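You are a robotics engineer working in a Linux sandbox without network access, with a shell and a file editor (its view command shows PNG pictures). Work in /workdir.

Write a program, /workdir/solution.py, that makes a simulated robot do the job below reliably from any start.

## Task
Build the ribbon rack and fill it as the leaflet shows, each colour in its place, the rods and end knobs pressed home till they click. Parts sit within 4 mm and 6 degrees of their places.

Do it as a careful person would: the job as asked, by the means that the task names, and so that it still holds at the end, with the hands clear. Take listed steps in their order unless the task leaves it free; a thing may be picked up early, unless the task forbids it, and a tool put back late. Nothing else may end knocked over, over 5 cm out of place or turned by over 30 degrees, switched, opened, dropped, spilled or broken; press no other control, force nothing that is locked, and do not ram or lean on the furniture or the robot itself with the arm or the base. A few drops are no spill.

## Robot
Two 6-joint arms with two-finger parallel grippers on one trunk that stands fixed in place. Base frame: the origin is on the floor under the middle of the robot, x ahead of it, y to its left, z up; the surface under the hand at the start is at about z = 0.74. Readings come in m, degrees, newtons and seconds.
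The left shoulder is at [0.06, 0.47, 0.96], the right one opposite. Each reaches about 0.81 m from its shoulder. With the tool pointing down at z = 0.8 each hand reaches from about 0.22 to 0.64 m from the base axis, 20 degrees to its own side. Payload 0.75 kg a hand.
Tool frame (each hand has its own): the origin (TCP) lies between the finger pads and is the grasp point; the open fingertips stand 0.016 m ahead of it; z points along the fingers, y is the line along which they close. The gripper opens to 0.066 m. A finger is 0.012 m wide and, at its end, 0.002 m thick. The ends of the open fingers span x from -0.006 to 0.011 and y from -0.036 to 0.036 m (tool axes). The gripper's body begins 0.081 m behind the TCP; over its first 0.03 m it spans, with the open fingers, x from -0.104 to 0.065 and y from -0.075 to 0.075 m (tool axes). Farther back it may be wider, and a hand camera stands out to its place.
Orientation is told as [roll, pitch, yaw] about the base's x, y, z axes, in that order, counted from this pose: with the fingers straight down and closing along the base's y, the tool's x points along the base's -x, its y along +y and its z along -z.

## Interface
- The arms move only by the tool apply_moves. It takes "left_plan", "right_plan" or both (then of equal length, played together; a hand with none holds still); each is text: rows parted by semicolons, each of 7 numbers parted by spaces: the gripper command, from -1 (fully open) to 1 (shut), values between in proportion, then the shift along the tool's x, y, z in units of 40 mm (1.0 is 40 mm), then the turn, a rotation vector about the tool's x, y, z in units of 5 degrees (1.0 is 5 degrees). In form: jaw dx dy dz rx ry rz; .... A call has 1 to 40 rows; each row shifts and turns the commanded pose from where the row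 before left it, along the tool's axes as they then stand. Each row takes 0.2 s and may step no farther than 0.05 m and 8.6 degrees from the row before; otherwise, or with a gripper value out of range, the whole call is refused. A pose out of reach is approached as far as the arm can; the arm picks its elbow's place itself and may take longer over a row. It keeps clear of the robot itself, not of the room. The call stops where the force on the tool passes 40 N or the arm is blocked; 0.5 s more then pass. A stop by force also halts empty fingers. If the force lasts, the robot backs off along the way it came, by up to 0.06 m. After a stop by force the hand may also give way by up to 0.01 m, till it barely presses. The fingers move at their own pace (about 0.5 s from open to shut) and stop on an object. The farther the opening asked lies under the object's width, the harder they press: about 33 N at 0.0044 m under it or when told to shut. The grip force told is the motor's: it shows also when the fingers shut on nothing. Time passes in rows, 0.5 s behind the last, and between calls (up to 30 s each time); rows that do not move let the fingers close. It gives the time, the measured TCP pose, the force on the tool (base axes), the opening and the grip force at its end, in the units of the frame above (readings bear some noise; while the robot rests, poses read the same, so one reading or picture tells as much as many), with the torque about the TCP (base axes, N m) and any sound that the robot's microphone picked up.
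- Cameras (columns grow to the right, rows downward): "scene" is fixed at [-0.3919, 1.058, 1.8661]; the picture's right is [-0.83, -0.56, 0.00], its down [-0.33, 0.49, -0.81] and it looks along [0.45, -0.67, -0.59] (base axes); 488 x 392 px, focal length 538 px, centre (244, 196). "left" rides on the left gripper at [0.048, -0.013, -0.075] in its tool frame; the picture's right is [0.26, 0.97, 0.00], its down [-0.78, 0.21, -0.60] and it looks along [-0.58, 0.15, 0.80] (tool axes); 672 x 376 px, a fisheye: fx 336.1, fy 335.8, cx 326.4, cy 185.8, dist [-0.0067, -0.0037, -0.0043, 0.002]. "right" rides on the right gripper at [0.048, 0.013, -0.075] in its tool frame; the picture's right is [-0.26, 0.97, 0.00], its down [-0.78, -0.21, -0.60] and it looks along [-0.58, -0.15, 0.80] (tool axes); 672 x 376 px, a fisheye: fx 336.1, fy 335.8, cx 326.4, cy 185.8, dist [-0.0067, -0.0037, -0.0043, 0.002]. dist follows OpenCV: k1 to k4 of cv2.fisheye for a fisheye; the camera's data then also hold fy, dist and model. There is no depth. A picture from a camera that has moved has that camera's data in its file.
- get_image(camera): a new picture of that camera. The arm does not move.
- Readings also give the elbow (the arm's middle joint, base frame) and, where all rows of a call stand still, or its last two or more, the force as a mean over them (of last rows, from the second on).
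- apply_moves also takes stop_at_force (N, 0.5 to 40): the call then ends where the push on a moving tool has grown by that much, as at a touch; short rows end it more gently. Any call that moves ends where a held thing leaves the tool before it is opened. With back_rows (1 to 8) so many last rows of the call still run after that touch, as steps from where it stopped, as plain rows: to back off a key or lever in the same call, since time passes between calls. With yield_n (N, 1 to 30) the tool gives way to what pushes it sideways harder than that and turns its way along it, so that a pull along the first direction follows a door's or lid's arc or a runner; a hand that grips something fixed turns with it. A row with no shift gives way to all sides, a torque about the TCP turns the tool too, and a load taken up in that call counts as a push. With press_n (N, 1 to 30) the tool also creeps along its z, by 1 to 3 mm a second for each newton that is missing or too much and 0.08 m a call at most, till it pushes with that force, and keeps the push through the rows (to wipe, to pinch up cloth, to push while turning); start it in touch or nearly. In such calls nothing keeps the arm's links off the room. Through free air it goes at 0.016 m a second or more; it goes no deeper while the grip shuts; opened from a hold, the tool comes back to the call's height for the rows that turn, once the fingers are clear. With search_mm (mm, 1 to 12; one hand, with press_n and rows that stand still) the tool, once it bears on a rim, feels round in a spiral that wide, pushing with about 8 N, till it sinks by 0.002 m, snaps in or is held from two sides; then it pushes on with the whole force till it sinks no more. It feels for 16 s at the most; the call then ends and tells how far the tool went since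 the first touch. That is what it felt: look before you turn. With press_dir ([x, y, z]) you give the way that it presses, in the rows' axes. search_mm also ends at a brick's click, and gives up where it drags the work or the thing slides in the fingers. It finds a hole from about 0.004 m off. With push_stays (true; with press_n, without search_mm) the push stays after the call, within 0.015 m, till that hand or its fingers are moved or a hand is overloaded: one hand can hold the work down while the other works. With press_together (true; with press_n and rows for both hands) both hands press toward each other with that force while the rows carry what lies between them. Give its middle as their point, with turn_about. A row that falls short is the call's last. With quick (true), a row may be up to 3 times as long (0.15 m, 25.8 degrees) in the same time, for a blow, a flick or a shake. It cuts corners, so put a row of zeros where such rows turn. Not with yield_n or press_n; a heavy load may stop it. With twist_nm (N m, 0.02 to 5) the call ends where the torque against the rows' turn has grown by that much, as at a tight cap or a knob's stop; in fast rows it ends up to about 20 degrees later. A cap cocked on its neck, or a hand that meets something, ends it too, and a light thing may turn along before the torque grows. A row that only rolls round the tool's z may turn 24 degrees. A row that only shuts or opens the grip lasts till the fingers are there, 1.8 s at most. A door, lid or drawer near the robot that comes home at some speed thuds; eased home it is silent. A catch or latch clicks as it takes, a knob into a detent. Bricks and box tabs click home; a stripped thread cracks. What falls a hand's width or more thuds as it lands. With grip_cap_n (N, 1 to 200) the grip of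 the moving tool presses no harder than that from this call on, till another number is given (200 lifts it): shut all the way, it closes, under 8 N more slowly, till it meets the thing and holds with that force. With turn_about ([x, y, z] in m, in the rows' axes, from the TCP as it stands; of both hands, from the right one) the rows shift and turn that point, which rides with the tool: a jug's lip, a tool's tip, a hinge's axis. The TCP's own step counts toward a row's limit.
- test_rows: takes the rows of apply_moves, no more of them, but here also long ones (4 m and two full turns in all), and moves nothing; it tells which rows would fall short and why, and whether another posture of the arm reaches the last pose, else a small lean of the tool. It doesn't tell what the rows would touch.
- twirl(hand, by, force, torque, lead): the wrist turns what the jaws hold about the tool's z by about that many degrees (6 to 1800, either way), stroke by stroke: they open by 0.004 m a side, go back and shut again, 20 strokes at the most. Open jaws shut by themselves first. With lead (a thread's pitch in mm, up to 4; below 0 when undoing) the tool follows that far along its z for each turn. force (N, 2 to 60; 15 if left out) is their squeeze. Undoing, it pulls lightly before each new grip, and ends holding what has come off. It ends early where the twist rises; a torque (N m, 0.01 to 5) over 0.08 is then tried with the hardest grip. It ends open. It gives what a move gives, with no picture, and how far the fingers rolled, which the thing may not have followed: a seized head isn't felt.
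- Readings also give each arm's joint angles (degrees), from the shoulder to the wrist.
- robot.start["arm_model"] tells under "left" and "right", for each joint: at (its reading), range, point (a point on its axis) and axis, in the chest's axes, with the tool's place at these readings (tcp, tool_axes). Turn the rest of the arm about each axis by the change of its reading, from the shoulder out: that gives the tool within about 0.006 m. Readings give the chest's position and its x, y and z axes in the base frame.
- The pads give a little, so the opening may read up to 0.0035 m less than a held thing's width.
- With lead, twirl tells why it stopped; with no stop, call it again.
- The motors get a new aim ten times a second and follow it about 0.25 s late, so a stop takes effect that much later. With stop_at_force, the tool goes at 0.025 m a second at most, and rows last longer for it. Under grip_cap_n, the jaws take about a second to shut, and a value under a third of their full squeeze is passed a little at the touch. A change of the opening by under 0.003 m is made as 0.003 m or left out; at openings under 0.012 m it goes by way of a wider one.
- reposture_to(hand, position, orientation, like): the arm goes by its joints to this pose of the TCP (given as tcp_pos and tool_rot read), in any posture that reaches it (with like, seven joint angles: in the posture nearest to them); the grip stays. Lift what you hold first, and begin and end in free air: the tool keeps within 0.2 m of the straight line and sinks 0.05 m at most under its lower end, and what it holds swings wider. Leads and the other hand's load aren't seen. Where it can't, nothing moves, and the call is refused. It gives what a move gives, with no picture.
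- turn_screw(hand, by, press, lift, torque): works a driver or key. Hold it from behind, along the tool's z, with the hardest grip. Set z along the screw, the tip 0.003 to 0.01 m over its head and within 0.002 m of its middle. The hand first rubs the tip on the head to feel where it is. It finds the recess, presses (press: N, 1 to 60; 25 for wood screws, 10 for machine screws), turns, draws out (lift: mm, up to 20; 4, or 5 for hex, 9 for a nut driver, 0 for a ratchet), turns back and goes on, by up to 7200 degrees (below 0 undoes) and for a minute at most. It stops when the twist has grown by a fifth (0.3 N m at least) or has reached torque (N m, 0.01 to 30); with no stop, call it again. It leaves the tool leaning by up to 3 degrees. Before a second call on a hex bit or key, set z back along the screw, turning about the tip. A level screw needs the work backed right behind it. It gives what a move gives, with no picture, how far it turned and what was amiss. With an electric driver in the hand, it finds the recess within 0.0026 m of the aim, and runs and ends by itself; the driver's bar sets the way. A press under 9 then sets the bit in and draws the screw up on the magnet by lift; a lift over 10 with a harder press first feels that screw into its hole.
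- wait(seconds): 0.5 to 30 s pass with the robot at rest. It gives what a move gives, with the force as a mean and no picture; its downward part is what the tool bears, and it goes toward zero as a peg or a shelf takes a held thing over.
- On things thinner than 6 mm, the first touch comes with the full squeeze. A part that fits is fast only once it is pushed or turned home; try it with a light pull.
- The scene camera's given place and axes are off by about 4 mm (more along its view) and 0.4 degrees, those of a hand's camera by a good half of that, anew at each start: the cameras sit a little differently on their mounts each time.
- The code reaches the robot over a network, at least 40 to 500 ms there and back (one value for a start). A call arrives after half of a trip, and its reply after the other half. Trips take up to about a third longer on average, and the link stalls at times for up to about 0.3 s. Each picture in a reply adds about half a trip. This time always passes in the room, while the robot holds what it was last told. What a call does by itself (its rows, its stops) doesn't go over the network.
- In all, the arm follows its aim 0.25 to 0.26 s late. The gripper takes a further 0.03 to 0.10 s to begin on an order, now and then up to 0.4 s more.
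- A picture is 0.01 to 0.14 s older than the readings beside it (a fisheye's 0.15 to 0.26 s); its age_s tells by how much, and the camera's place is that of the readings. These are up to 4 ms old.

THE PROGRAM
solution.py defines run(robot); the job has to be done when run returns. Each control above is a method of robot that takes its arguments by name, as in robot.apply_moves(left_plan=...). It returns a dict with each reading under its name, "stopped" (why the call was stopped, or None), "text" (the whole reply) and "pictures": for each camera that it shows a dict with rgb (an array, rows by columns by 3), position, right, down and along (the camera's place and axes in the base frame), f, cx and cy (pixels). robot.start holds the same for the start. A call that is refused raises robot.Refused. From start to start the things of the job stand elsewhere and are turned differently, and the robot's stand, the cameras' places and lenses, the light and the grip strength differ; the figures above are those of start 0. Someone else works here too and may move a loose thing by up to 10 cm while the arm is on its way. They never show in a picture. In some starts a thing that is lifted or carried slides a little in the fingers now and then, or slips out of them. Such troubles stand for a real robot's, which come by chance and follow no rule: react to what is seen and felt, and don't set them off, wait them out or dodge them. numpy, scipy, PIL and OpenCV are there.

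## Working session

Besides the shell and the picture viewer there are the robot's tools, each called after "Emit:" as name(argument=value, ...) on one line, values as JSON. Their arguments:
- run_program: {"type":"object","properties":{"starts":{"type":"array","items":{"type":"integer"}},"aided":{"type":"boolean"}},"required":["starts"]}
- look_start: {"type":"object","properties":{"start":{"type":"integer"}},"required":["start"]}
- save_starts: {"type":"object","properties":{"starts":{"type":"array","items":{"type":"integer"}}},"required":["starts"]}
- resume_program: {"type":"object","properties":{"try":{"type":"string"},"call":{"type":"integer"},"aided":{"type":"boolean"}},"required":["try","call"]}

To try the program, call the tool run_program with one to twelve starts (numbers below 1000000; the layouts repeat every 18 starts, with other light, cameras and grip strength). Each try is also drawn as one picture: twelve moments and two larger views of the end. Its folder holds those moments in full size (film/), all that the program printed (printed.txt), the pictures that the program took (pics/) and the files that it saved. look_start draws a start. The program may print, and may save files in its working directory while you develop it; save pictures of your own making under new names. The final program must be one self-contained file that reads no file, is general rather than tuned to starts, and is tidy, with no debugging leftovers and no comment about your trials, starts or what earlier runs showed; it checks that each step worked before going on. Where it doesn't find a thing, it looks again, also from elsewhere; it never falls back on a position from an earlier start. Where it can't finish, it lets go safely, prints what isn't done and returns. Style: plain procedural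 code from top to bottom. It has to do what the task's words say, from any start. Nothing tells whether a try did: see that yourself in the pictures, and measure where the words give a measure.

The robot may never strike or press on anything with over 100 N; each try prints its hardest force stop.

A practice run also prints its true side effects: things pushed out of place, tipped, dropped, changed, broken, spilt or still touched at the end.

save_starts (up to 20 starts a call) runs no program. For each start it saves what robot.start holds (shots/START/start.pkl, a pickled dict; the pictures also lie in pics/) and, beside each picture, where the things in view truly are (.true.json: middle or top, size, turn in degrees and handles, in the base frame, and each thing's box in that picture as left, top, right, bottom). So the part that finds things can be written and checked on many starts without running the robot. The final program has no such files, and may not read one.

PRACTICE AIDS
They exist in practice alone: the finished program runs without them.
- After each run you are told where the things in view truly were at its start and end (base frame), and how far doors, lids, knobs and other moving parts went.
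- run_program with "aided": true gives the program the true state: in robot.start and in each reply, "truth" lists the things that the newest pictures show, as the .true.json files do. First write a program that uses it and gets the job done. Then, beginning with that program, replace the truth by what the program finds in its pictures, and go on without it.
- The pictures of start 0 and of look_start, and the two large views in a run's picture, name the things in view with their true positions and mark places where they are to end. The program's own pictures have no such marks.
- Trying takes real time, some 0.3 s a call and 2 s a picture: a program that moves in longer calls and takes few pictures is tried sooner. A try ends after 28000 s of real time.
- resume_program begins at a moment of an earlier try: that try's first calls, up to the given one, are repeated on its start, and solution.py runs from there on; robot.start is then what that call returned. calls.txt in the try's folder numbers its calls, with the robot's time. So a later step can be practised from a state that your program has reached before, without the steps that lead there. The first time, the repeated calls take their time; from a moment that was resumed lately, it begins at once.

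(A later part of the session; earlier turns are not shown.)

```bash
cd /workdir/w; cat p3_filter.py
```

```text
# ---------------------------------------------------------------- the filter
# Each thing has a pose on its parent (None: the room) and six places in the covariance, for a small twist
# in its own frame. A hand's parent pose is what its readings and its arm's errors give.

ARM_SPREAD = np.r_[np.full(6, 2 * DEG), np.full(4, 0.7 * DEG), np.full(3, 10 * MM), np.full(3, 4 * MM),
                   np.full(3, 0.7 * DEG)]       # joint offsets, sag of four joints, arm's place, tool's place
WOBBLE = np.r_[np.full(3, 0.7 * MM), np.full(3, 0.2 * DEG)]     # what these errors leave unexplained
READ_MOUNT = {"left": from_twist(np.array([0.0477, -0.0126, -0.0738, -0.5434, -0.419, 1.2644])),
              "right": from_twist(np.array([0.0477, 0.0128, -0.0753, -0.448, -0.583, 1.7593]))}
MOUNT = {hand: pose(READ_MOUNT[hand][:3, :3], [0.048, 0.013 * SIDE[hand], -0.0757]) for hand in HANDS}

things = {}
arms = {}
world = {}


def spread(mm, degrees, axes=None):
    """A covariance from spreads along and about some axes."""
    A = adjoint(pose(axes))
    return A @ np.diag(np.r_[np.ones(3) * mm * MM, np.ones(3) * degrees * DEG] ** 2) @ A.T


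def reserve(count):
    size = len(world["cov"])
    world["cov"] = np.pad(world["cov"], (0, count))
    return slice(size, size + count)


def put(name, parent, T, cov, form=None):
    """Sets a thing's pose anew, forgetting what was known of it."""
    if name not in things:
        things[name] = {"at": reserve(6), "shape": form}
    thing = things[name]
    thing.update(parent=parent, pose=T, lost=False)
    world["cov"][thing["at"], :] = world["cov"][:, thing["at"]] = 0
    world["cov"][thing["at"], thing["at"]] = cov


def loosen(name, cov):
    world["cov"][things[name]["at"], things[name]["at"]] += cov


def relax(name, home, keep, cov):
    """Lets a thing's pose fall back toward a home, about which it varies by cov; keep is the share that stays."""
    thing = things[name]
    thing["pose"] = home @ from_twist(to_twist(inverse(home) @ thing["pose"]) * keep)
    world["cov"][thing["at"], :] *= keep
    world["cov"][:, thing["at"]] *= keep
    loosen(name, cov * (1 - keep ** 2))


def true_tool(hand, read):
    """Where the tool is at a reading, and how that depends on the arm's errors (a twist in the room)."""
    errors = arms[hand]["errors"]
    q = joints_for(hand, read)
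    ideal, points, axes = links(hand, q)
    weight = np.einsum("ij,ij->i", np.cross(ideal[:3, 3] - ideal[:3, 2] * 0.1 - points, Z), axes)
    sag = np.zeros((6, 4))
    sag[1:5] = np.diag(weight[1:5] / [0.5, 0.3, 0.1, 0.1])
    bent, points, axes = links(hand, q + (errors[:6] + sag @ errors[6:10]) / DEG)
    T = moved(bent @ inverse(ideal) @ read, errors[10:13]) @ from_twist(errors[13:])
    joints = np.column_stack([np.cross(points + errors[10:13], axes), axes]).T
    return T, np.hstack([joints, joints @ sag, np.eye(6, 3), adjoint(T)])


def ease(hand, T):
    """How many degrees the nearest joint is from a limit or a singular posture when the tool is truly at T;
    below 0, it is out of reach."""
    errors = arms[hand]["errors"]
    q = joints_for(hand, moved(T @ from_twist(-errors[13:]), -errors[10:13])) - errors[:6] / DEG
    return min(68 - q[1], q[2] - 26, 150 - q[2], 120 - abs(q[3]), q[4] - 12, 118 - q[4], 168 - abs(q[5]))


def where(name):
    if name is None:
        return np.eye(4)
    return (arms[name]["tool"] if name in HANDS else where(things[name]["parent"])) @ things[name]["pose"]


def on(parent, name):
    """A thing's pose in another thing's frame."""
    return inverse(where(parent)) @ where(name)


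def riding(name, carrier):
    return name is not None and (name == carrier or riding(things[name]["parent"], carrier))


def root(name):
    """The thing, on the table or in a hand, on which a thing rides."""
    parent = things[name]["parent"]
    return name if parent is None or parent in HANDS else root(parent)


def lost(name):
    return things[root(name)]["lost"]


def family(carrier):
    """A thing and all that rides on it."""
    return [name for name in things if riding(name, carrier)]


def dependence(name):
    """How a thing's pose, as a twist in the room, depends on the filter's state."""
    A = np.zeros((6, len(world["cov"])))
    while name is not None:
        A[:, things[name]["at"]] = adjoint(where(name))
        if name in HANDS:
            A[:, arms[name]["at"]] = arms[name]["slopes"]
        name = things[name]["parent"]
    return A


def relation(name, against):
    """How a thing's pose relative to another thing, as a twist in its own frame, depends on the state."""
    return adjoint(inverse(where(name))) @ (dependence(name) - dependence(against))


def doubt(name, against):
    A = relation(name, against)
    return A @ world["cov"] @ A.T


def hand_over(name, parent):
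    """Lets a thing ride on another parent from now on."""
    thing, A, cov = things[name], relation(name, parent), world["cov"]
    rows = A @ cov
    rows[:, thing["at"]] = rows @ A.T
    cov[thing["at"], :], cov[:, thing["at"]] = rows, rows.T
    thing.update(pose=on(parent, name), parent=parent)


def measure(name, against, T, cov):
    """Corrects the filter by a thing's pose on another thing, known to within cov."""
    A = relation(name, against)
    gain = world["cov"] @ A.T @ np.linalg.inv(A @ world["cov"] @ A.T + cov)
    correct(snapshot(), gain @ to_twist(inverse(on(against, name)) @ T))
    world["cov"] = world["cov"] - gain @ (A @ world["cov"])


def snapshot():
    return {n: t["pose"] for n, t in things.items()}, {h: a["errors"] for h, a in arms.items()}


def correct(start, change):
    """Sets the state to a snapshot plus a change."""
    for name, T in start[0].items():
        step = change[things[name]["at"]]
        things[name]["pose"] = T @ from_twist(step) if step.any() else T
    for hand, arm in arms.items():
        arm["errors"] = start[1][hand] + change[arm["at"]]
        arm["tool"], arm["slopes"] = true_tool(hand, arm["read"])


def note_pose(hand, read):
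    """Takes a new reading of a tool's pose; the unexplained error is renewed as the arm moves."""
    arm = arms[hand]
    distance, angle = apart(arm["read"], read)
    relax(hand, np.eye(4), np.exp(-(distance + angle * 0.003) / 0.06 - 0.01), np.diag(WOBBLE ** 2))
    arm["read"] = read
    arm["tool"], arm["slopes"] = true_tool(hand, read)


def read_pose(reply, hand):
    roll, pitch, yaw = reply[hand + "_tool_rot"]
    return pose(turn(Z, yaw) @ turn(Y, pitch) @ turn(X, roll) @ DOWN, reply[hand + "_tcp_pos"])


def note_gap(hand, gap):
    arms[hand]["gap"] = gap
    for side in (-1, 1):
        things[f"{hand} finger {side}"]["pose"] = pose(None, Y * side * gap / 2)


def start_filter(reply):
    for table in (things, arms, world):
        table.clear()
    world.update(cov=np.zeros((0, 0)), white={})
    for hand in HANDS:
        read = read_pose(reply, hand)
        arm = arms[hand] = {"at": reserve(len(ARM_SPREAD)), "errors": np.zeros(len(ARM_SPREAD)), "read": read}
        arm["tool"], arm["slopes"] = true_tool(hand, read)
        cov = np.diag(ARM_SPREAD ** 2)
        tip = np.hstack([np.eye(3), -skew(read[:3, 3])]) @ arm["slopes"]      # the tool's place is off by a few mm only
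        gain = cov @ tip.T @ np.linalg.inv(tip @ cov @ tip.T + np.eye(3) * (9 * MM) ** 2)
        world["cov"][arm["at"], arm["at"]] = cov - gain @ tip @ cov
        put(hand, None, np.eye(4), np.diag(WOBBLE ** 2), hand_shape())
        put(hand + " eye", hand, MOUNT[hand], spread(2.2, 0.25))
        for side in (-1, 1):
            put(f"{hand} finger {side}", hand, np.eye(4), spread(0, 0), finger_shape(side, True))
        note_gap(hand, reply[hand + "_finger_gap"])


# ---------------------------------------------------------------- pictures

# log(red / green), log(blue / green) against the table's grey: mean, spread along and across the way from
# grey to that mean; then the least and the most brightness against the table's.
COLOURS = {
    "lit walnut": (0.36, -0.32, 0.12, 0.055, 0.08, 1.1), "shaded walnut": (0.12, -0.34, 0.06, 0.08, 0.05, 0.33),
    "beech": (0.26, -0.44, 0.11, 0.05, 0.3, 3.0),
    "felt": (-0.42, -0.28, 0.14, 0.07, 0.15, 1.5), "plywood": (0.27, -0.33, 0.1, 0.05, 0.2, 1.1),
    "finger": (0.03, -0.06, 0.08, 0.08, 0.0, 0.75), "black": (0.02, -0.04, 0.07, 0.07, 0.0, 0.75),
    "red": (1.0, -0.02, 0.3, 0.12, 0.1, 2.0), "orange": (0.55, -0.85, 0.25, 0.12, 0.2, 2.5),
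    "yellow": (0.16, -1.1, 0.35, 0.1, 0.2, 2.5), "green": (-0.65, -0.62, 0.25, 0.12, 0.1, 2.0),
    "blue": (-0.5, 0.5, 0.22, 0.12, 0.1, 2.0), "purple": (0.42, 0.72, 0.25, 0.12, 0.1, 2.0),
    "pink": (0.58, 0.24, 0.2, 0.1, 0.25, 2.5), "teal": (-0.85, -0.06, 0.3, 0.09, 0.1, 2.0)}
BLENDS = {"walnut": ("lit walnut", "shaded walnut"),
          "ribbon": ("red", "orange", "yellow", "green", "blue", "purple", "pink", "teal")}
NO_MARKS = np.zeros((0, 4))


def project(lens, points):
    """Pixels of points in the camera's frame."""
    radius = np.hypot(points[..., 0], points[..., 1]) + 1e-12
    angle = np.arctan2(radius, points[..., 2])
    scale = angle * np.polyval(np.r_[lens["dist"][::-1], 1], np.minimum(angle, 1.4) ** 2) / radius
    return points[..., :2] * scale[..., None] * [lens["f"], lens["fy"]] + [lens["cx"], lens["cy"]]


def pixel_step(lens, points, directions):
    """Pixels that points move for each metre along directions."""
    return (project(lens, points + directions * 1e-5) - project(lens, points)) / 1e-5


def in_frame(view, pixels, border=3):
    size = np.array(view["image"].shape[1::-1])
    inside = ((pixels > border) & (pixels < size - 1 - border)).all(-1)
    return inside & (np.linalg.norm(pixels - [view["lens"]["cx"], view["lens"]["cy"]], axis=-1) < 345)


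def sample(image, pixels):
    flat = pixels.reshape(-1, 2).astype(np.float32)
    rows = np.pad(flat, ((0, -len(flat) % 256 + 256), (0, 0))).reshape(-1, 256, 2)
    values = cv2.remap(image, rows, None, cv2.INTER_LINEAR, borderMode=cv2.BORDER_REPLICATE)
    return values.reshape(-1, *image.shape[2:])[:len(flat)].reshape(pixels.shape[:-1] + image.shape[2:])


def tint(rgb):
    """Two logarithmic colour ratios and the logarithm of the brightness."""
    logs = np.log(rgb + 8.0)
    return np.stack([logs[..., 0] - logs[..., 1], logs[..., 2] - logs[..., 1], np.log(rgb.mean(-1) + 2.0)], -1)


def likeness(tints, colour):
    """From 0 to 1: how well tints (against the table's) go with a colour."""
    if colour in BLENDS:
        return np.max([likeness(tints, one) for one in BLENDS[colour]], axis=0)
    red, blue, along, across, dark, bright = COLOURS[colour]
    way = unit([red, blue])
    a, b = tints[..., 0] - red, tints[..., 1] - blue
    off = ((a * way[0] + b * way[1]) / along) ** 2 + ((b * way[0] - a * way[1]) / across) ** 2
    light = np.maximum(0, np.maximum(np.log(dark + 1e-3) - tints[..., 2], tints[..., 2] - np.log(bright)))
    return 1 / (1 + ((off + (light / 0.1) ** 2) / 6) ** 2)


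def crosses(solid, eye, rays, lengths):
    """Which rays from the eye pass through a solid before they end."""
    skin = 0.3 * MM
    if "planes" in solid:
        planes, offsets, near, far = solid["planes"], solid["offsets"] - skin, 0, lengths
    else:
        axis, start = solid["axis"], eye - solid["start"]
        planes = np.array([-axis, axis])
        offsets = planes @ solid["start"] + [-skin, solid["length"] - skin]
        flat, start = rays - np.outer(rays @ axis, axis), start - axis * (start @ axis)
        a, b = (flat ** 2).sum(1) + 1e-12, flat @ start
        root = np.sqrt(np.maximum(b * b - a * (start @ start - (solid["radius"] - skin) ** 2), 0))
        near, far = np.maximum((-b - root) / a, 0), np.minimum((-b + root) / a, lengths)
    slopes = rays @ planes.T + 1e-12
    meets = (offsets - planes @ eye) / slopes
    return np.maximum(near, np.where(slopes < 0, meets, -9).max(1)) < np.minimum(far, np.where(slopes > 0, meets, 9).min(1))


def hidden(hand, points, names):
    """Which points, in the frame of a hand's camera, lie behind one of these things."""
    lengths = np.linalg.norm(points, axis=1)
    rays = points / lengths[:, None]
    covered = np.zeros(len(points), bool)
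    camera = inverse(where(hand + " eye"))
    for name in names if len(points) else ():
        T = camera @ where(name)
        eye = inverse(T)[:3, 3]
        for solid in things[name]["shape"]["solids"]:
            centre = apply(T, solid["centre"])
            ahead = rays @ centre
            near = np.flatnonzero((centre @ centre - np.maximum(ahead, 0) ** 2 < solid["reach"] ** 2)
                                  & (lengths > ahead - solid["reach"]) & ~covered)
            if len(near):
                covered[near] = crosses(solid, eye, rays[near] @ T[:3, :3], lengths[near])
    return covered


def facing_edges(form, eye):
    """The edge points of a shape that face an eye: place, direction, way out, kind (OUTLINE if against the
    background), the spacing that they stand for and the edge's rounding."""
    rows = [form["edges"]]
    for solid in form["solids"]:
        if solid.get("sides"):
            axis, to_eye = solid["axis"], eye - solid["start"]
            to_eye = to_eye - axis * (to_eye @ axis)
            cosine = min(solid["radius"] / np.linalg.norm(to_eye), 1)
            for side in (-1, 1):
                out = unit(to_eye) * cosine + side * np.cross(axis, unit(to_eye)) * np.sqrt(1 - cosine ** 2)
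                a = (solid["start"] + out * solid["radius"]) / MM
                rows.append(straight_edge(a, a + axis * solid["length"] / MM, out + 0.3 * unit(to_eye),
                                          out - 0.3 * unit(to_eye), OUTLINE))
    rows = np.vstack(rows)
    sight = eye - rows[:, :3]
    sight /= np.linalg.norm(sight, axis=1)[:, None]
    a, b, kind = (sight * rows[:, 6:9]).sum(1), (sight * rows[:, 9:12]).sum(1), rows[:, 12]
    if form["colour"] == "finger":
        return rows[:, :3], rows[:, 3:6], rows[:, 6:9], np.full(len(rows), OUTLINE), rows[:, 13], rows[:, 14]
    outline = (a * b < 0) & (kind != HOLLOW)
    keep = outline | ((kind == CREASE) & (np.minimum(a, b) > 0.12)) | ((kind == HOLLOW) & (a > 0.25))
    corner = (rows[:, 6:9] + rows[:, 9:12]) / (1 + (rows[:, 6:9] * rows[:, 9:12]).sum(1))[:, None]
    out = np.where(outline[:, None], rows[:, 6:9] * abs(b)[:, None] + rows[:, 9:12] * abs(a)[:, None], corner)
    out /= np.linalg.norm(out, axis=1)[:, None]
    points = rows[:, :3] + (out - corner) * rows[:, 14:]
    out = np.where((kind == HOLLOW)[:, None], rows[:, 9:12], out)
    return points[keep], rows[keep, 3:6], out[keep], np.where(outline, OUTLINE, kind)[keep], *rows[keep, 13:].T


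def visible_edges(view, names):
    """The edge points of these things that the picture should show, some 4 pixels apart."""
    hand, lens = view["hand"], view["lens"]
    camera = inverse(where(hand + " eye"))
    found = []
    for number, name in enumerate(names):
        T = camera @ where(name)
        local, along, out, kind, spacing, rounding = facing_edges(things[name]["shape"], inverse(T)[:3, 3])
        points, out = apply(T, local), out @ T[:3, :3].T
        pixels, runs = project(lens, points), pixel_step(lens, points, along @ T[:3, :3].T)
        speed = np.linalg.norm(runs, axis=1) + 1e-9
        normals = runs[:, ::-1] * [-1, 1] / speed[:, None]
        normals *= np.sign((pixel_step(lens, points, out) * normals).sum(1))[:, None]
        keep = in_frame(view, pixels) & (points[:, 2] > 0) & (spacing * speed > 3)
        keep &= name.startswith(hand) | (sample(view["fingers"], pixels) < 0.5)
        distances = np.linalg.norm(points, axis=1)
        corners = points * (1 - 4 * MM * (kind == HOLLOW) / distances)[:, None] + out * 0.42 * rounding[:, None]
        beyond = (corners + out * 0.008 * distances[:, None]) * 3
        found.append(np.column_stack([local, corners, beyond, pixels, normals, kind, np.full(len(kind), number)])[keep])
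    found = np.vstack(found)
    solid = [name for name, thing in things.items() if thing["shape"] and not lost(name) and name != hand]
    fingers = [name for name in solid if name.startswith(hand)]
    colours = np.array([things[name]["shape"]["colour"] for name in names])[found[:, 14].astype(int)]
    for colour in ("walnut", "beech"):
        rows = np.flatnonzero((colours == colour) & (found[:, 13] == OUTLINE))
        alike = [name for name in solid if things[name]["shape"]["colour"] == colour]
        found[rows[hidden(hand, found[rows, 6:9], alike)], 13] = FAINT
    covered = hidden(hand, found[:, 3:6], set(solid) - set(fingers))
    found = found[~covered & ~(hidden(hand, found[:, 3:6], fingers) & (colours != "finger"))]
    return {"local": found[:, :3], "pixels": found[:, 9:11], "normals": found[:, 11:13], "kind": found[:, 13],
            "thing": found[:, 14].astype(int)}


def paint(view, names, grow):
    """A mask of where these things lie in the picture, grown by some pixels."""
    mask = np.zeros(view["image"].shape[:2], np.uint8)
    camera = inverse(where(view["hand"] + " eye"))
    for name in names:
        for solid in things[name]["shape"]["solids"]:
            corners = apply(camera @ where(name), solid["corners"])
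            corners = corners[corners[:, 2] > 0.002]
            if len(corners) > 2:
                rim = corners[cv2.convexHull((corners[:, :2] / corners[:, 2:]).astype(np.float32), returnPoints=False)[:, 0]]
                steps = np.linspace(0, 1, 6, endpoint=False)[:, None]
                rim = (rim[:, None] * (1 - steps) + np.roll(rim, -1, 0)[:, None] * steps).reshape(-1, 3)
                cv2.fillPoly(mask, [project(view["lens"], rim).round().astype(np.int32)], 1)
    return cv2.dilate(mask, cv2.getStructuringElement(cv2.MORPH_ELLIPSE, (2 * grow + 1,) * 2)).astype(np.float32)


def edge_candidates(view, edges, names, widths):
    """Across each edge point, the three likeliest edges of the picture: offsets and scores."""
    reach = np.ceil(widths.max()) + 3
    steps = np.arange(-reach, reach + 0.1, 0.5)
    normals = edges["normals"][:, None]
    line = edges["pixels"][:, None] + steps[:, None] * normals
    rgb = sum(sample(view["image"], line + side * normals[..., ::-1] * [-1, 1]) for side in (-1, 0, 1)) / 3
    slope = np.linalg.norm(rgb[:, 2:] - rgb[:, :-2], axis=2)[:, 2:-2]
    before, peak, after = slope[:, :-2], slope[:, 1:-1], slope[:, 2:]
    inner, outer = rgb[:, :-8], rgb[:, 8:]
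    offsets = steps[4:-4] + np.clip(0.25 * (before - after) / np.minimum(before - 2 * peak + after, -1e-6), -0.25, 0.25)
    contrast = np.linalg.norm(inner - outer, axis=2) / (inner.mean(2) + outer.mean(2) + 50)
    score = np.clip(contrast / 0.12, 0, 1) * np.clip(peak / 5, 0, 1) * (0.8 + 0.2 * peak / (peak.max(1, keepdims=True) + 1e-6))
    tints = [tint(side) - view["white"] for side in (inner, outer)]
    for number, name in enumerate(names):
        rows = edges["thing"] == number
        inside, outside = (likeness(t[rows], things[name]["shape"]["colour"]) for t in tints)
        kind, darker = edges["kind"][rows, None], (tints[1] - tints[0])[rows, :, 2] < -0.03
        score[rows] *= np.select([(kind == OUTLINE) | (kind == FAINT), kind == CREASE],
                                 [(0.1 + 0.9 * inside) * (1 - 0.4 * outside), 0.7 * np.minimum(inside, outside)],
                                 (0.2 + 0.8 * inside) * darker)
    score *= (peak > before) & (peak >= after) & (abs(offsets) < widths[:, None])
    best = np.argsort(-score, axis=1)[:, :3]
    return np.take_along_axis(offsets, best, 1), np.take_along_axis(score, best, 1)


def edge_slopes(view, edges, relative):
    """How far the edge points have moved across their edges, and how that depends on their things' twists."""
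    T = np.array(relative)[edges["thing"]]
    points = np.einsum("nij,nj->ni", T[:, :3, :3], edges["local"]) + T[:, :3, 3]
    pixels = project(view["lens"], points)
    pull = np.column_stack([((project(view["lens"], points + T[:, :3, k] * 1e-5) - pixels) * edges["normals"]).sum(1)
                            for k in range(3)]) / 1e-5
    return ((pixels - edges["pixels"]) * edges["normals"]).sum(1), np.hstack([pull, np.cross(edges["local"], pull)])


def settle(view, names):
    """Fits these things' edges to the picture and corrects the filter's poses. Gives the covariance that
    follows and each thing's marks: for each edge point its pixel, its kind and whether it was found."""
    eye, count = view["hand"] + " eye", len(names)
    start, cov = snapshot(), world["cov"]
    model_error = block_diag(*[spread(0.08, 0.1) if "finger" in name else spread(0.15, 0.1) for name in names])
    extra, change, after = np.zeros(6 * count), np.zeros(len(cov)), None
    for stage in range(4):
        A = np.vstack([relation(name, eye) for name in names])
        before = A @ cov @ A.T + model_error
        edges = visible_edges(view, names)
        thing = edges["thing"]
        if len(thing) == 0:
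            return cov, {name: NO_MARKS for name in names}
        slopes = edge_slopes(view, edges, [on(eye, name) for name in names])[1]
        own = before.reshape(count, 6, count, 6)[np.arange(count), :, np.arange(count)]
        doubts = np.sqrt(np.einsum("ni,nij,nj->n", slopes, own[thing], slopes))
        widths = np.clip((3 * doubts + 2).clip(0, 18) / 2 ** stage, 3, None)
        offsets, scores = edge_candidates(view, edges, names, widths)
        for sharpen in (0.6, 0.4, 0.28):
            relative = [on(eye, name) @ from_twist(extra[6 * k:6 * k + 6]) for k, name in enumerate(names)]
            gone, slopes = edge_slopes(view, edges, relative)
            misses = offsets - gone[:, None]
            weights = scores / (1 + (misses / (widths * sharpen)[:, None]) ** 2) ** 2
            best = weights.argmax(1)[:, None]
            miss, weight, score = (np.take_along_axis(v, best, 1)[:, 0] for v in (misses, weights, scores))
            weighted = slopes * (weight / (widths * 0.3) ** 2)[:, None]
            H = block_diag(*[weighted[thing == k].T @ slopes[thing == k] for k in range(count)])
            pull = np.concatenate([weighted[thing == k].T @ miss[thing == k] for k in range(count)])
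            mixing = np.linalg.inv(np.eye(6 * count) + H @ before)
            force = mixing @ (pull + H @ (A @ change + extra))
            change, extra = cov @ (A.T @ force), model_error @ force
            correct(start, change)
        if widths.max() <= 3:
            break
    after = cov - cov @ A.T @ (mixing @ H) @ A @ cov
    good = (abs(miss) < 1.2) & (score > 0.15)
    marks = np.column_stack([edges["pixels"], edges["kind"], good])
    counted = (edges["kind"] != HOLLOW) | ~np.isin(names, KNOBS)[thing]      # a knob's hole is judged apart
    return (after + after.T) / 2, {name: marks[counted & (thing == k)] for k, name in enumerate(names)}


def support(marks, kinds=(OUTLINE, HOLLOW, FAINT)):
    """How many edge points of these kinds should show, and which share of them was found."""
    marks = marks[np.isin(marks[:, 2], kinds)]
    count = np.where((marks[:, 2] == FAINT) & (marks[:, 3] == 0), 0.35, 1).sum()
    return count, marks[:, 3].sum() / max(1, count)


def agreement(marks, name):
    """For a thing and all that rides on it: edge points found less those missed, and the share found."""
    points, share = support(np.vstack([NO_MARKS] + [rows for other, rows in marks.items() if riding(other, name)]))
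    return points * (2 * share - 1), share if points >= 12 else 1


def pixel_doubts(view, names):
    """For each thing of which the picture should show enough: by how many pixels its edges may be off."""
    eye, edges = view["hand"] + " eye", visible_edges(view, names)
    slopes = edge_slopes(view, edges, [on(eye, name) for name in names])[1]
    own = [slopes[edges["thing"] == k] for k in range(len(names))]
    return {name: np.sqrt(((rows @ doubt(name, eye)) * rows).sum(1).mean())
            for name, rows in zip(names, own) if len(rows) >= 6}


def fit(view, sought=()):
    """Corrects the filter by a picture, beginning with the sought things and those whose places in it are best
    known, each with all that rides on it. Things whose edges aren't where they should be are left out."""
    hand, view["marks"] = view["hand"], {}
    unseen = (OTHER[hand], hand) if arms[hand]["gap"] < 8 * MM else OTHER[hand]
    left = [name for name, thing in things.items() if thing["shape"] and len(thing["shape"]["edges"])
            and not lost(name) and not name.startswith(unseen)]
    for first in (True, False):
        doubts = pixel_doubts(view, left) if left else {}
        least = min([value for name, value in doubts.items() if things[name]["parent"] != hand], default=0)
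        limit = np.clip(1.25 * least, 5, 12) if first and not sought else 5
        roots = {root(name) for name, value in doubts.items() if value < limit}
        names = [name for name in doubts if root(name) in roots or any(riding(name, one) for one in sought)]
        left = [name for name in doubts if name not in names]
        start = snapshot()
        while names:
            cov, marks = settle(view, names)
            view["marks"].update(marks)
            poor = [name for name in names if support(marks[name])[1] < (0.5 if doubts[name] < 3 else 0.65)
                    or root(name) not in sought and agreement(marks, root(name))[1] < 0.6]
            if not poor:
                world["cov"] = cov
                break
            correct(start, np.zeros(len(cov)))
            names = [name for name in names if name not in poor]


def plane_pixels(view, points):
    """Pixels of points of the room, and whether the picture shows them past the fingers."""
    local = apply(inverse(where(view["hand"] + " eye")), points)
    pixels = project(view["lens"], local)
    return pixels, in_frame(view, pixels) & (local[..., 2] > 0) & (sample(view["fingers"], pixels) < 0.5)


def make_view(hand, picture):
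    """Takes in a hand's picture with the reading that comes with it."""
    axes = np.column_stack([picture["right"], picture["down"], picture["along"]])
    u, _, v = np.linalg.svd(axes)
    note_pose(hand, pose(u @ v, picture["position"]) @ inverse(READ_MOUNT[hand]))
    view = {"hand": hand, "marks": {}, "lens": {key: picture[key] for key in ("f", "fy", "cx", "cy", "dist")},
            "image": cv2.GaussianBlur(picture["rgb"].astype(np.float32), (0, 0), 0.6)}
    fingers = [f"{hand} finger {side}" for side in (-1, 1)]
    view["fingers"] = paint(view, fingers, 5 if hand in world["white"] else 16)
    xs, ys = np.meshgrid(np.arange(0.3, 0.66, 0.008), np.arange(-0.6, 0.55, 0.008))
    pixels, shown = plane_pixels(view, np.column_stack([xs.ravel(), ys.ravel(), np.full(xs.size, TABLE)]))
    tints = tint(sample(view["image"], pixels[shown]))
    tints = tints[(tints[:, 2] > np.log(55)) & (tints[:, 2] < np.log(215))]
    white = world["white"].get(hand, np.array([0, 0.03, np.log(130)]))
    for window in (0.06, 0.04) if hand in world["white"] else (0.22, 0.12, 0.06):
        grey = tints[np.linalg.norm(tints[:, :2] - white[:2], axis=1) < window]
        if len(grey) > 150:
            white = np.median(grey, axis=0)
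    world["white"].setdefault(hand, white)
    view["white"] = white.astype(np.float32)
    return view
```

```bash
cd /workdir/w; cat off.py harness.py build.py sh.py; for s in 304 311; do echo "=== $s"; grep -E "==|step|TROUBLE|STOP|GIVEN" ../runs/033_start$s/log.txt | cut -c1-170 | tail -32; done
```

```text
import sys,pickle,time,os; os.environ['OPENBLAS_NUM_THREADS']='1'; sys.path.insert(0,'/workdir/w')
from mont import mont
import glob
exec(compile(''.join(open(f).read() for f in sorted(glob.glob('/workdir/w/p[1-9]_*.py'))),'core','exec'))
np.set_printoptions(precision=2,suppress=True,linewidth=170)
def overlay(view,sc=2,text=''):
    im=cv2.resize(np.clip(view['image'][:,:,::-1],0,255).astype(np.uint8),None,fx=sc,fy=sc,interpolation=cv2.INTER_CUBIC)
    for m in view['marks'].values():
        for u0,u1,k,g in m:
            cv2.circle(im,(int((u0+.5)*sc*8-4),int((u1+.5)*sc*8-4)),9,((0,255,0) if k!=1 else (255,255,0)) if g else ((0,0,255) if k!=1 else (255,0,255)),-1,cv2.LINE_AA,3)
    im=cv2.rotate(im,cv2.ROTATE_180); cv2.putText(im,text,(5,18),0,0.6,(0,255,255),1); return im
def sup(view): return ' '.join(f"{n.replace('finger','f').replace('spool ','s').replace(' ','')}:{c:.0f}/{s:.2f}" for n,m in view['marks'].items() for c,s in [support(m)])
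class Geo:
    """collects edge residuals and solves for offsets of faces"""
    def __init__(s): s.rows=[]; s.cols={}
    def add(s,v,width=6):
        names=[n for n in v['marks'] if seen(v,n)]
        if not names: return
        e=visible_edges(v,names); eye=v['hand']+' eye'
        off,sc=edge_candidates(v,e,names,np.full(len(e['kind']),float(width)))
        sl=edge_slopes(v,e,[on(eye,n) for n in names])[1][:,:3]*MM
        for i in range(len(sc)):
            n=names[e['thing'][i]]
            if 'finger' in n or sc[i,0]<0.3 or sc[i,1]>0.7*sc[i,0]: continue
            E=things[n]['shape']['edges']; p=e['local'][i]; d=np.linalg.norm(E[:,:3]-p,axis=1); k=d.argmin(); p=p/MM; kind=n.split()[0]; row={}
            def radial():
                if kind=='bar': c=np.array([0,np.sign(p[1])*50,p[2]])
                elif kind=='upright': c=min([np.array([x,p[1],z]) for x,z in ROD_HOLES],key=lambda c:np.linalg.norm(c-p))
                elif kind=='base': c=np.array([BAR_X,BAR_Y+np.sign(p[1]-BAR_Y)*BAR_LEGS,0])
                else: c=np.array([0,p[1],0])
                return c,unit(p-c),np.linalg.norm(p-c)
            if d[k]<1e-7: faces=[E[k,6:9],E[k,9:12]]
            else: faces=[None]
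            for j,f in enumerate(faces):
                c,u,r=radial()
                if f is None or (j==1 and abs(abs(f@u)-1)<1e-4 and r<30 and (kind in('rod','knob','spool') or r<6)):
                    row[kind,'r',round(r,1)]=sl[i]@u
                    if kind in('upright','base'):
                        for a in ((0,2) if kind=='upright' else (0,1)): row[kind,'hole%.0f,%.0f'%(c[0],c[1]),'xyz'[a]]=sl[i][a]
                else:
                    g=f*np.sign(f[abs(f).argmax()]); row[kind,str(g.round(1)+0),round(g@p,1)]=sl[i]@g
            s.rows.append((row,off[i,0]))
    def solve(s,only=None):
        keys=sorted({k for r,_ in s.rows for k in r},key=str); ix={k:i for i,k in enumerate(keys)}
        A=np.zeros((len(s.rows),len(keys))); b=np.array([o for _,o in s.rows])
        for i,(r,_) in enumerate(s.rows):
            for k,x in r.items(): A[i,ix[k]]=x
        x=np.zeros(len(keys))
        for c in (5,3,2,1,.6,.6):
            w=1/(1+((b-A@x)/c)**2)**2; H=A.T@(A*w[:,None])+np.eye(len(keys))*0.3; x=np.linalg.solve(H,A.T@(w*b))
        sd=np.sqrt(np.diag(np.linalg.inv(H))); last=None
        for k,d,e in zip(keys,x,sd):
            if e<0.6 and (not only or k[0] in only):
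                if k[0]!=last: print('\n'+k[0],end=': '); last=k[0]
                print(k[1],k[2],'%+.2f'%d,end=' | ')
        print()
import zlib,types
def undump(b):
    T, A, W = pickle.loads(b)
    new = np.concatenate([np.r_[things[n]['at']] for n in T] + [np.r_[arms[h]['at']] for h in A]); old = np.concatenate([np.r_[t.pop('at')] for t in list(T.values()) + list(A.values())])
    C = np.zeros_like(world['cov']); C[np.ix_(new, new)] = W['cov'][np.ix_(old, old)]; W['cov'] = C
    for n, t in T.items():
        c = t.pop('colour'); things[n].update(t)
        if c and things[n]['shape']: things[n]['shape']['colour'] = c
    for h in A: arms[h].update(A[h])
    world.update(W)
def log(*a): print(*a)
def mark(t): pass
def state(rn,n):
    run=glob.glob(f'/workdir/runs/{rn}*')[0]
    start_filter(pickle.load(open('/workdir/shots/7/start.pkl','rb'))); add_parts(); undump(open(f'{run}/state{n}.pkl','rb').read()); list_places()
_logs={}
def runlog(rn):
    run=glob.glob(f'/workdir/runs/{rn}*')[0]
    if run not in _logs: _logs[run]={e['n']:e for e in pickle.load(open(run+'/log.pkl','rb'))}
    return run,_logs[run]
def load(rn,n):
    "the filter as it was at picture n of a run, and the view"
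    run,L=runlog(rn); e=L[n]
    start_filter(pickle.load(open('/workdir/shots/7/start.pkl','rb'))); add_parts(); undump(zlib.decompress(e['state']))
    p=dict(e['picture']); p['rgb']=cv2.imread(f'{run}/v{n:04d}.png')[:,:,::-1]
    return make_view(e['hand'],p)
def tw(T): return to_twist(T) * np.r_[[1e3] * 3, [1 / DEG] * 3]


# ---------------------------------------------------------------- dev harness
import pickle, time, traceback, base64, zlib
np.set_printoptions(precision=2, suppress=True, linewidth=200)
LOG, TXT = [], open('log.txt', 'w')
def log(*a): print(*a, file=TXT, flush=True)
def tw(T): return to_twist(T) * np.r_[[1e3] * 3, [1 / DEG] * 3]
def wtw(A, B):
    "B relative to A, in room axes"
    return np.r_[(B[:3, 3] - A[:3, 3]) * 1e3, rotation_vector(B[:3, :3] @ A[:3, :3].T) / DEG]
def sup(view): return ' '.join(f"{n.replace('finger','f').replace('spool ','s').replace(' ','').replace('left','').replace('right','')}:{c:.0f}/{s:.2f}" for n,m in view['marks'].items() for c,s in [support(m)] if 'finger' not in n or s<0.85)
def dump():
    return pickle.dumps(({n: {k: v for k, v in t.items() if k != 'shape'} | {'colour': t['shape'] and t['shape']['colour']} for n, t in things.items()}, arms, {k: v for k, v in world.items() if k not in ('robot', 'reply')}))
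def undump(b):
    T, A, W = pickle.loads(b)
    new = np.concatenate([np.r_[things[n]['at']] for n in T] + [np.r_[arms[h]['at']] for h in A]); old = np.concatenate([np.r_[t.pop('at')] for t in list(T.values()) + list(A.values())])
    C = np.zeros_like(world['cov']); C[np.ix_(new, new)] = W['cov'][np.ix_(old, old)]; W['cov'] = C
    for n, t in T.items():
        c = t.pop('colour'); things[n].update(t)
        if c: things[n]['shape']['colour'] = c
    for h in A: arms[h].update(A[h])
    world.update(W)
class Rec:
    def __init__(s, robot): s.robot = robot; s.start = robot.start; s.Refused = robot.Refused; s.n = CALL0; s.p = 0
    def __getattr__(s, name):
        def f(**kw):
            r = getattr(s.robot, name)(**kw); s.n += 1
            if name == 'get_image':
                p = dict(r['pictures'][kw['camera']]); cv2.imwrite(f'v{s.n:04d}.png', p.pop('rgb')[:, :, ::-1])
                LOG.append(dict(n=s.n, name=name, hand=kw['camera'], picture=p, truth=r.get('truth')))
            else:
                LOG.append(dict(n=s.n, name=name, kw=kw, reply={k: v for k, v in r.items() if k != 'pictures'}, aim={h: arms[h]['aim'] for h in HANDS}, ways={h: arms[h]['ways'] for h in HANDS}))
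                snd = [l for l in r['text'].split('\n') if 'sound' in l.lower() or 'hear' in l.lower()]
                snd += [l for l in r['text'].split('\n') if 'out of reach' in l]
                if snd or r['stopped']: log('  #%d' % s.n, 'STOP' if r['stopped'] else '', r['stopped'] or '', *snd)
            return r
        return f
CALL0 = 0
_make_view, _follow, _drive, _try_poses = make_view, follow, drive, try_poses
def make_view(hand, picture):
    v = _make_view(hand, picture); v['log'] = LOG[-1]; v['log']['state'] = zlib.compress(dump(), 1) if KEEP else None; return v
KEEP = True
def follow(views, names):
    r = _follow(views, names)
    for view in views: view['log']['marks'] = view['marks']; view['log']['names'] = list(names); log('  #%d' % view['log']['n'], view['hand'][0], 'see', sup(view))
    return r
def try_poses(view, name, candidates, cov):
    r = _try_poses(view, name, candidates, cov); view['log']['marks'] = view['marks']; log('  #%d' % view['log']['n'], view['hand'][0], 'see try', name, len(candidates), tw(where(name)).round(), sup(view)); return r
def drive(paths, *a, **k):
    _drive(paths, *a, **k); r = world['reply']
    for h, p in paths.items():
        log('  #%d' % world['robot'].n, h[0], 't%.0f' % r['clock'], 'n%d' % len(p), 'at', (where(h)[:3, 3] * 1e3).round(0), 'err', wtw(p[-1], where(h)).round(1) if p else '', 'F', r[h + '_wrist_force'], 'gap %.1f' % (r[h + '_finger_gap'] * 1e3), 'g', r[h + '_grip_force'])
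def mark(tag):
    n = world['robot'].n; log('==', tag, 'call', n); open(f'state{n}.pkl', 'wb').write(dump())
def run(robot):
    t = time.time(); robot = Rec(robot)
    try:
        start_arms(robot); add_parts()
        if STATE: undump(zlib.decompress(base64.b64decode(STATE))); take_reply(robot.start)
        main()
    except Exception:
        log(traceback.format_exc()); print(traceback.format_exc()[-600:])
    finally:
        mark('end'); pickle.dump(LOG, open('log.pkl', 'wb')); print('calls', robot.n, 'real %.0f' % (time.time() - t))
"""build.py EXP [RUN CALL]: dev build of solution.py"""
import sys,glob,base64,zlib
s=''.join(open(f).read() for f in sorted(glob.glob('/workdir/w/p[1-9]_*.py')))+open('/workdir/w/harness.py').read()
st='None'
if len(sys.argv)>2:
    run=glob.glob(f'/workdir/runs/{sys.argv[2]}*')[0]
    st=repr(base64.b64encode(zlib.compress(open(f'{run}/state{sys.argv[3]}.pkl','rb').read())))+f'\nCALL0 = {sys.argv[3]}'
s+=f'STATE = {st}\n'+open(f'/workdir/w/{sys.argv[1]}.py').read()
compile(s,'s','exec'); open('/workdir/solution.py','w').write(s)
"""sh.py RUN cols scale call.. : overlays of a run's pictures -> a.png"""
import sys,glob,pickle,cv2,numpy as np
from mont import mont
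run=glob.glob(f'/workdir/runs/{sys.argv[1]}*')[0]; L={e['n']:e for e in pickle.load(open(run+'/log.pkl','rb'))}
sc=float(sys.argv[3]); ims=[]
for a in sys.argv[4:]:
    n=int(a.rstrip('p')); e=L[n]; im=cv2.resize(cv2.imread(f'{run}/v{n:04d}.png'),None,fx=sc,fy=sc,interpolation=cv2.INTER_CUBIC)
    if not a.endswith('p'):
      for m in e.get('marks',{}).values():
        for u0,u1,k,g in m: cv2.circle(im,(int((u0+.5)*sc*8-4),int((u1+.5)*sc*8-4)),8,((0,255,0) if k!=1 else (255,255,0)) if g else ((0,0,255) if k!=1 else (255,0,255)),-1,cv2.LINE_AA,3)
    if e['hand']!='scene': im=cv2.rotate(im,cv2.ROTATE_180)
    cv2.putText(im,f"{n} {e['hand']}",(5,18),0,0.6,(0,255,255),1); ims.append(im)
mont(ims,'/workdir/w/a.png',int(sys.argv[2]),1)
=== 304
step right spool 5 merit 0.87 G [ -0.  -0.   6. 115. 115. -22.] q [ 28.  26. 116. -27.  50. 133.]
== held spool 5 call 350
== done spool 5 call 360
step right spool 4 merit 0.52 G [   2.   -6.    9. -100.  107.   52.] q [ -38.   32.  117.   27.   72. -147.]
== held spool 4 call 367
== done spool 4 call 377
step right spool 10 merit 0.59 G [ -2.   6.   9. 101.  94. -32.] q [ 26.  41.  97. -51.  65. 148.]
== held spool 10 call 385
== done spool 10 call 396
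step right spool 7 merit 0.93 G [   0.    2.    2. -115.  115.   22.] q [ -14.   26.  119.   29.   47. -131.]
== held spool 7 call 403
== done spool 7 call 413
step right spool 1 merit 0.6 G [  2.   6.   9. 100. 107. -52.] q [ 44.  31. 122. -30.  69. 147.]
== held spool 1 call 420
== done spool 1 call 430
step right spool 12 merit 0.63 G [ -0.   6.  10. 101. 101. -42.] q [ 11.  41.  98. -53.  62. 131.]
== held spool 12 call 437
== done spool 12 call 447
step left knob 1 merit 0.65 G [ -2.   0.  14. 180.  -0.   0.] q [  44.   31.  104.   -0.   45. -133.]
TROUBLE knob 1 the knob 1 is not where it was
step left knob 1 merit 0.54 G [  2. -13.   6. -74.  96.  77.] q [ 35.  25. 120.  20.  27.  87.]
TROUBLE knob 1 the knob 1 is not where it was
step left knob 1 merit 0.48 G [ -0.   5.  12. 116. 116. -21.] q [  28.   26.  121.   47.   31. -105.]
TROUBLE knob 1 the knob 1 is not where it was
step left knob 1 merit 0.44 G [  0.   5. -12.  16. -16.  89.] q [ 46.  35. 100. -13.  58. 143.]
TROUBLE knob 1 the knob 1 is not where it was
step left knob 1 merit 0.55 G [  2. -13.   6. -74.  96.  77.] q [ 34.  25. 120.  22.  27.  84.]
TROUBLE knob 1 the knob 1 is not where it was
step left knob 1 merit 0.44 G [ -0.   5.  12. 116. 116. -21.] q [  28.   26.  121.   47.   30. -104.]
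TROUBLE knob 1 the knob 1 is not where it was
GIVEN UP the knob 1 would not go in
== end call 531
=== 311
== done spool 1 call 456
step right spool 12 merit 0.61 G [  -2.   -6.    9. -101.   94.   32.] q [ -10.   42.   94.   55.   61. -143.]
== held spool 12 call 463
== done spool 12 call 473
step left knob 1 merit 0.64 G [   5.    0.   13.    0. -170.    0.] q [ 20.  27. 114.   4.  49.  16.]
step right knob 1 merit 0.82 G [ -8.  -1.  -3. -65.  39. -65.] q [ 39.  24.  99.  97.  49. 139.]
== held knob 1 call 490
== done knob 1 call 517
step left knob 2 merit 0.64 G [   5.    0.   13.    0. -170.    0.] q [ 28.  29. 109.   6.  51.  23.]
step right knob 2 merit 0.8 G [-12.  -3.  -2. -72.  47. -60.] q [  53.   18.   86.    8.   37. -108.]
== held knob 2 call 534
== done knob 2 call 578
step left knob 3 merit 0.61 G [ -2.   0.  14. 180.  -0.   0.] q [  38.   28.  111.   -0.   42. -143.]
step right knob 3 merit 0.79 G [ 11.  -3.  -4.  41. -69. -89.] q [45. 24. 77. 33. 54. 39.]
== held knob 3 call 596
== done knob 3 call 624
step left bar merit 0.54 G [  -0.  -62.    6. -110. -110.  -30.] q [ 26.  16. 136.  47.  35.  57.]
TROUBLE bar the bar is not where it was
step right bar merit 0.17 G [   0.  -55.    8. -121.  121.   13.] q [ 72.  61.  47. -11.  46. -10.]
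== held bar call 650
TROUBLE bar the bar is not seen in its place
step right bar merit 0.74 G [   0.  -55.    8. -121.  121.   13.] q [ 61.  24. 113.  -4.  30. -22.]
== held bar call 692
TROUBLE bar the bar is not seen in its place
step left bar merit 0.24 G [-14.  27.   0. -69.  69. -69.] q [ 72.  50.  64. -12.  58. -19.]
  #742 STOP stopped in row 7 (left hand): the held thing left the tool; the commanded pose is now the measured one
TROUBLE bar the bar has slipped from the fingers
TROUBLE bar there is no way to hold the bar for its place
step right bar merit 0.9 G [  0.  55.   8. 121. 121. -13.] q [ 57.  24. 108.   6.  42. -31.]
TROUBLE bar the bar is not between the fingers
GIVEN UP the bar would not go in
== end call 787
```

```bash
cd /workdir/w; awk '/done spool 12/{f=1} f' ../runs/033_start304/log.txt | cut -c1-230 | head -50
```

```text
== done spool 12 call 447
step left knob 1 merit 0.65 G [ -2.   0.  14. 180.  -0.   0.] q [  44.   31.  104.   -0.   45. -133.]
  #448 l t752 n22 at [359. 178. 838.] err [ 0.4 -0.1 -0.2 -0.2 -0.1 -0.1] F [-4.0, 4.3, 0.9] gap 32.0 g 0.0
  #449 l see mat:70/0.97 base:80/0.85 bar:55/0.44 knob1:45/0.80 knob2:36/0.97 knob3:38/0.95
  #450 l t754 n3 at [359. 180. 797.] err [ 0.1  1.5 -1.1  0.3  0.1  0.1] F [-0.5, 0.4, 1.1] gap 32.0 g 0.1
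  #451 l see mat:32/0.91 base:39/0.87 bar:88/0.70 knob1:48/0.00 knob2:32/0.72 knob3:42/0.95
TROUBLE knob 1 the knob 1 is not where it was
  #452 l t761 n22 at [ 300.  360. 1031.] err [ 0.1  0.2  0.6 -0.  -0.4 -0.2] F [4.6, -2.3, 2.0] gap 32.0 g 0.2
  #453 r t764 n10 at [ 299. -359. 1030.] err [-0.7  0.5  0.2  0.   0.1  0.1] F [4.6, 0.9, 1.2] gap 65.3 g 0.1
  #454 r t766 n4 at [ 256. -244. 1012.] err [ 0.3  0.8  0.5  0.1 -0.1  0. ] F [-3.0, -3.9, -2.2] gap 65.3 g 0.0
  #455 r see mat:21/0.95 tray:86/1.00 base:93/0.99 up:43/0.98 rod1:7/0.95 rod2:5/0.79 rod3:5/1.00 s1:17/1.00 s2:11/0.82 s3:18/0.94 s4:19/0.89 s5:18/0.94 s6:9/0.67 s7:17/1.00 s8:36/0.83 s9:15/0.93 s10:46/0.87 s11:10/0.80 s12:42/0.8
  #456 r t768 n3 at [ 252. -198.  972.] err [-0.2 -0.6  1.   0.2  0.  -0.2] F [-1.9, -3.8, -0.9] gap 65.3 g 0.1
  #457 r see mat:9/1.00 tray:77/1.00 base:100/0.72 up:52/1.00 rod1:8/0.91 rod2:6/0.83 rod3:8/1.00 s1:18/0.94 s2:9/1.00 s3:20/0.95 s4:21/1.00 s5:21/0.95 s6:3/0.67 s7:19/0.95 s8:33/0.76 s9:18/0.94 s10:47/1.00 s11:6/0.83 s12:44/0.86
  #458 l t770 n4 at [280. 257. 939.] err [-0.2 -0.6  1.1 -0.1 -0.3  0.2] F [1.1, -0.6, 2.7] gap 66.0 g 0.0
  #459 l see mat:64/0.92 base:26/0.96 bar:24/0.62 up:40/1.00 knob1:24/0.00 knob2:22/1.00 knob3:18/0.94
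  #459 l see try knob 1 5 [359. 223. 755.  90.   0.   0.] mat:64/0.92 base:26/0.96 bar:24/0.58 up:40/1.00 knob1:22/0.59 knob2:22/1.00 knob3:18/0.94
  #460 l t775 n6 at [248. 187. 938.] err [-0.3  0.6 -0.   0.1  0.1 -0. ] F [-1.8, 3.0, -0.3] gap 66.0 g 0.1
  #461 l see mat:120/1.00 base:25/1.00 bar:96/0.85 up:24/1.00 knob2:19/1.00 s6:12/0.92 s11:4/1.00
  #461 l see try knob 1 5 [ 359.  219.  759.   -0.   -5. -179.] mat:120/1.00 base:25/0.96 bar:96/0.85 up:24/1.00 knob1:24/1.00 knob2:19/1.00 s6:12/0.92 s11:4/1.00
  #462 l t778 n9 at [340. 273. 857.] err [ 0.  -0.1  1.1  0.1 -0.3  0.1] F [0.8, -1.1, 2.3] gap 66.0 g 0.1
  #463 l see mat:77/1.00 base:52/1.00 up:19/1.00 knob1:36/0.67 knob2:28/0.96 knob3:22/1.00
  #463 l see try knob 1 5 [361. 218. 755.  94.  -7.   8.] mat:77/1.00 base:52/1.00 up:19/1.00 knob1:33/0.73 knob2:28/0.96 knob3:22/1.00
step left knob 1 merit 0.54 G [  2. -13.   6. -74.  96.  77.] q [ 35.  25. 120.  20.  27.  87.]
  #464 l t789 n19 at [356. 237. 831.] err [-0.7 -0.3 -0.4 -0.   0.2 -0.2] F [-4.2, 2.3, 1.9] gap 43.0 g 0.0
  #465 l see mat:88/1.00 knob1:32/0.53
TROUBLE knob 1 the knob 1 is not where it was
  #466 l t793 n13 at [ 300.  361. 1029.] err [-0.1  1.4 -0.5  0.2  0.1  0.1] F [3.4, -1.4, 0.7] gap 43.0 g 0.1
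  #467 r t795 n5 at [ 300. -360. 1031.] err [-0.4  0.3  0.6  0.3 -0.1  0.1] F [3.9, 2.5, 1.6] gap 65.3 g 0.0
  #468 r t797 n4 at [ 257. -245. 1011.] err [ 0.8 -0.6 -0.6 -0.1  0.   0.1] F [-3.6, -3.6, -2.0] gap 65.3 g 0.1
  #469 r see mat:20/1.00 tray:87/1.00 base:93/1.00 up:41/0.99 rod1:7/0.95 rod2:5/0.79 rod3:5/0.80 s1:17/1.00 s2:11/0.91 s3:18/0.94 s4:19/0.95 s5:19/0.95 s6:9/0.78 s7:17/0.94 s8:36/0.81 s9:14/0.93 s10:46/0.93 s11:10/0.90 s12:42/0.8
  #470 r t799 n3 at [ 253. -197.  972.] err [ 0.4  0.2  0.6  0.1  0.1 -0.1] F [-2.0, -4.7, -0.3] gap 65.3 g 0.1
  #471 r see mat:9/1.00 tray:75/1.00 base:100/0.73 up:53/0.98 rod1:8/0.91 rod2:7/0.90 rod3:8/1.00 s1:19/0.89 s2:9/1.00 s3:20/0.95 s4:21/0.95 s5:21/0.95 s6:4/0.50 s7:19/0.95 s8:34/0.79 s9:19/0.95 s10:47/1.00 s11:7/1.00 s12:44/0.84
  #472 r t800 n3 at [ 275. -222.  971.] err [ 0.   0.3 -0.1 -0.1 -0.1  0.1] F [3.1, 5.3, 0.6] gap 65.3 g 0.2
  #473 r see try base 1 [ 362. -124.  768.    0.   -0.  -10.] mat:18/0.94 base:100/0.99 up:62/0.97 rod1:7/0.95 rod2:6/0.78 rod3:9/1.00 s1:19/0.95 s2:10/0.90 s3:21/0.90 s4:21/0.95 s5:21/0.95 s6:8/0.75 s7:19/1.00 s8:42/0.79 s9:12/0.
  #474 l t804 n9 at [ 328.   31. 1012.] err [-0.1 -1.4  0.   0.   0.   0. ] F [-4.8, 6.9, -2.3] gap 66.0 g 0.1
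  #475 l see try base 1 [ 362. -124.  768.    0.   -0.  -10.] mat:53/1.00 tray:88/1.00 base:111/0.98 up:94/0.96 s1:19/1.00 s2:13/0.92 s3:17/1.00 s4:18/1.00 s5:18/0.78 s6:18/1.00 s7:17/1.00 s8:13/1.00 s9:9/0.89 s10:19/1.00 s11:16/0
  #476 l t808 n8 at [254. 258. 935.] err [ 0.1  1.   1.1  0.1 -0.1 -0.2] F [2.8, -3.2, 1.1] gap 66.0 g 0.0
  #477 l see mat:118/1.00 base:24/0.96 bar:30/0.83 knob1:19/0.58
  #477 l see try knob 1 5 [359. 218. 759.  -4.   0.  -4.] mat:118/1.00 base:24/0.96 bar:30/0.83 knob1:22/1.00
  #478 l t811 n5 at [324. 262. 856.] err [ 0.7  0.6  0.2 -0.1 -0.3  0.2] F [-3.4, 2.0, 1.3] gap 66.0 g 0.1
  #479 l see mat:84/1.00 base:24/0.92 up:20/1.00 knob1:30/0.77 knob2:26/1.00 knob3:9/1.00
  #479 l see try knob 1 5 [360. 219. 759.   0.   0. 160.] mat:84/1.00 base:24/0.92 up:20/1.00 knob1:34/0.56 knob2:26/1.00 knob3:9/1.00
step left knob 1 merit 0.48 G [ -0.   5.  12. 116. 116. -21.] q [  28.   26.  121.   47.   31. -105.]
  #480 l t819 n7 at [362. 249. 829.] err [-0.2 -0.6  0.7  0.  -0.2  0.2] F [-4.6, 1.3, 2.1] gap 43.0 g 0.1
  #481 l see mat:105/1.00 base:55/0.98 up:66/1.00 knob1:34/0.71 knob2:38/0.92 knob3:19/1.00
TROUBLE knob 1 the knob 1 is not where it was
  #482 l t824 n10 at [ 300.  360. 1030.] err [ 0.1 -0.5 -0.2 -0.2 -0.2 -0.3] F [-0.3, 0.0, -4.1] gap 43.0 g 0.0
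  #483 r t825 n4 at [ 300. -361. 1029.] err [-0.1 -1.  -1.1 -0.1 -0.3 -0. ] F [3.5, 1.6, 0.3] gap 65.3 g 0.1
  #484 r t827 n4 at [ 255. -245. 1011.] err [-1.  -0.5 -0.8  0.1  0.2  0. ] F [-2.9, -4.0, -1.2] gap 65.3 g 0.2
  #485 r see mat:20/0.95 tray:87/1.00 base:92/0.99 up:44/0.98 rod1:6/0.83 rod2:6/0.88 rod3:5/1.00 s1:17/0.94 s2:12/0.83 s3:18/1.00 s4:19/0.95 s5:18/0.94 s6:9/1.00 s7:17/0.88 s8:37/0.81 s9:15/0.93 s10:46/0.93 s11:10/0.70 s12:42/0.8
```

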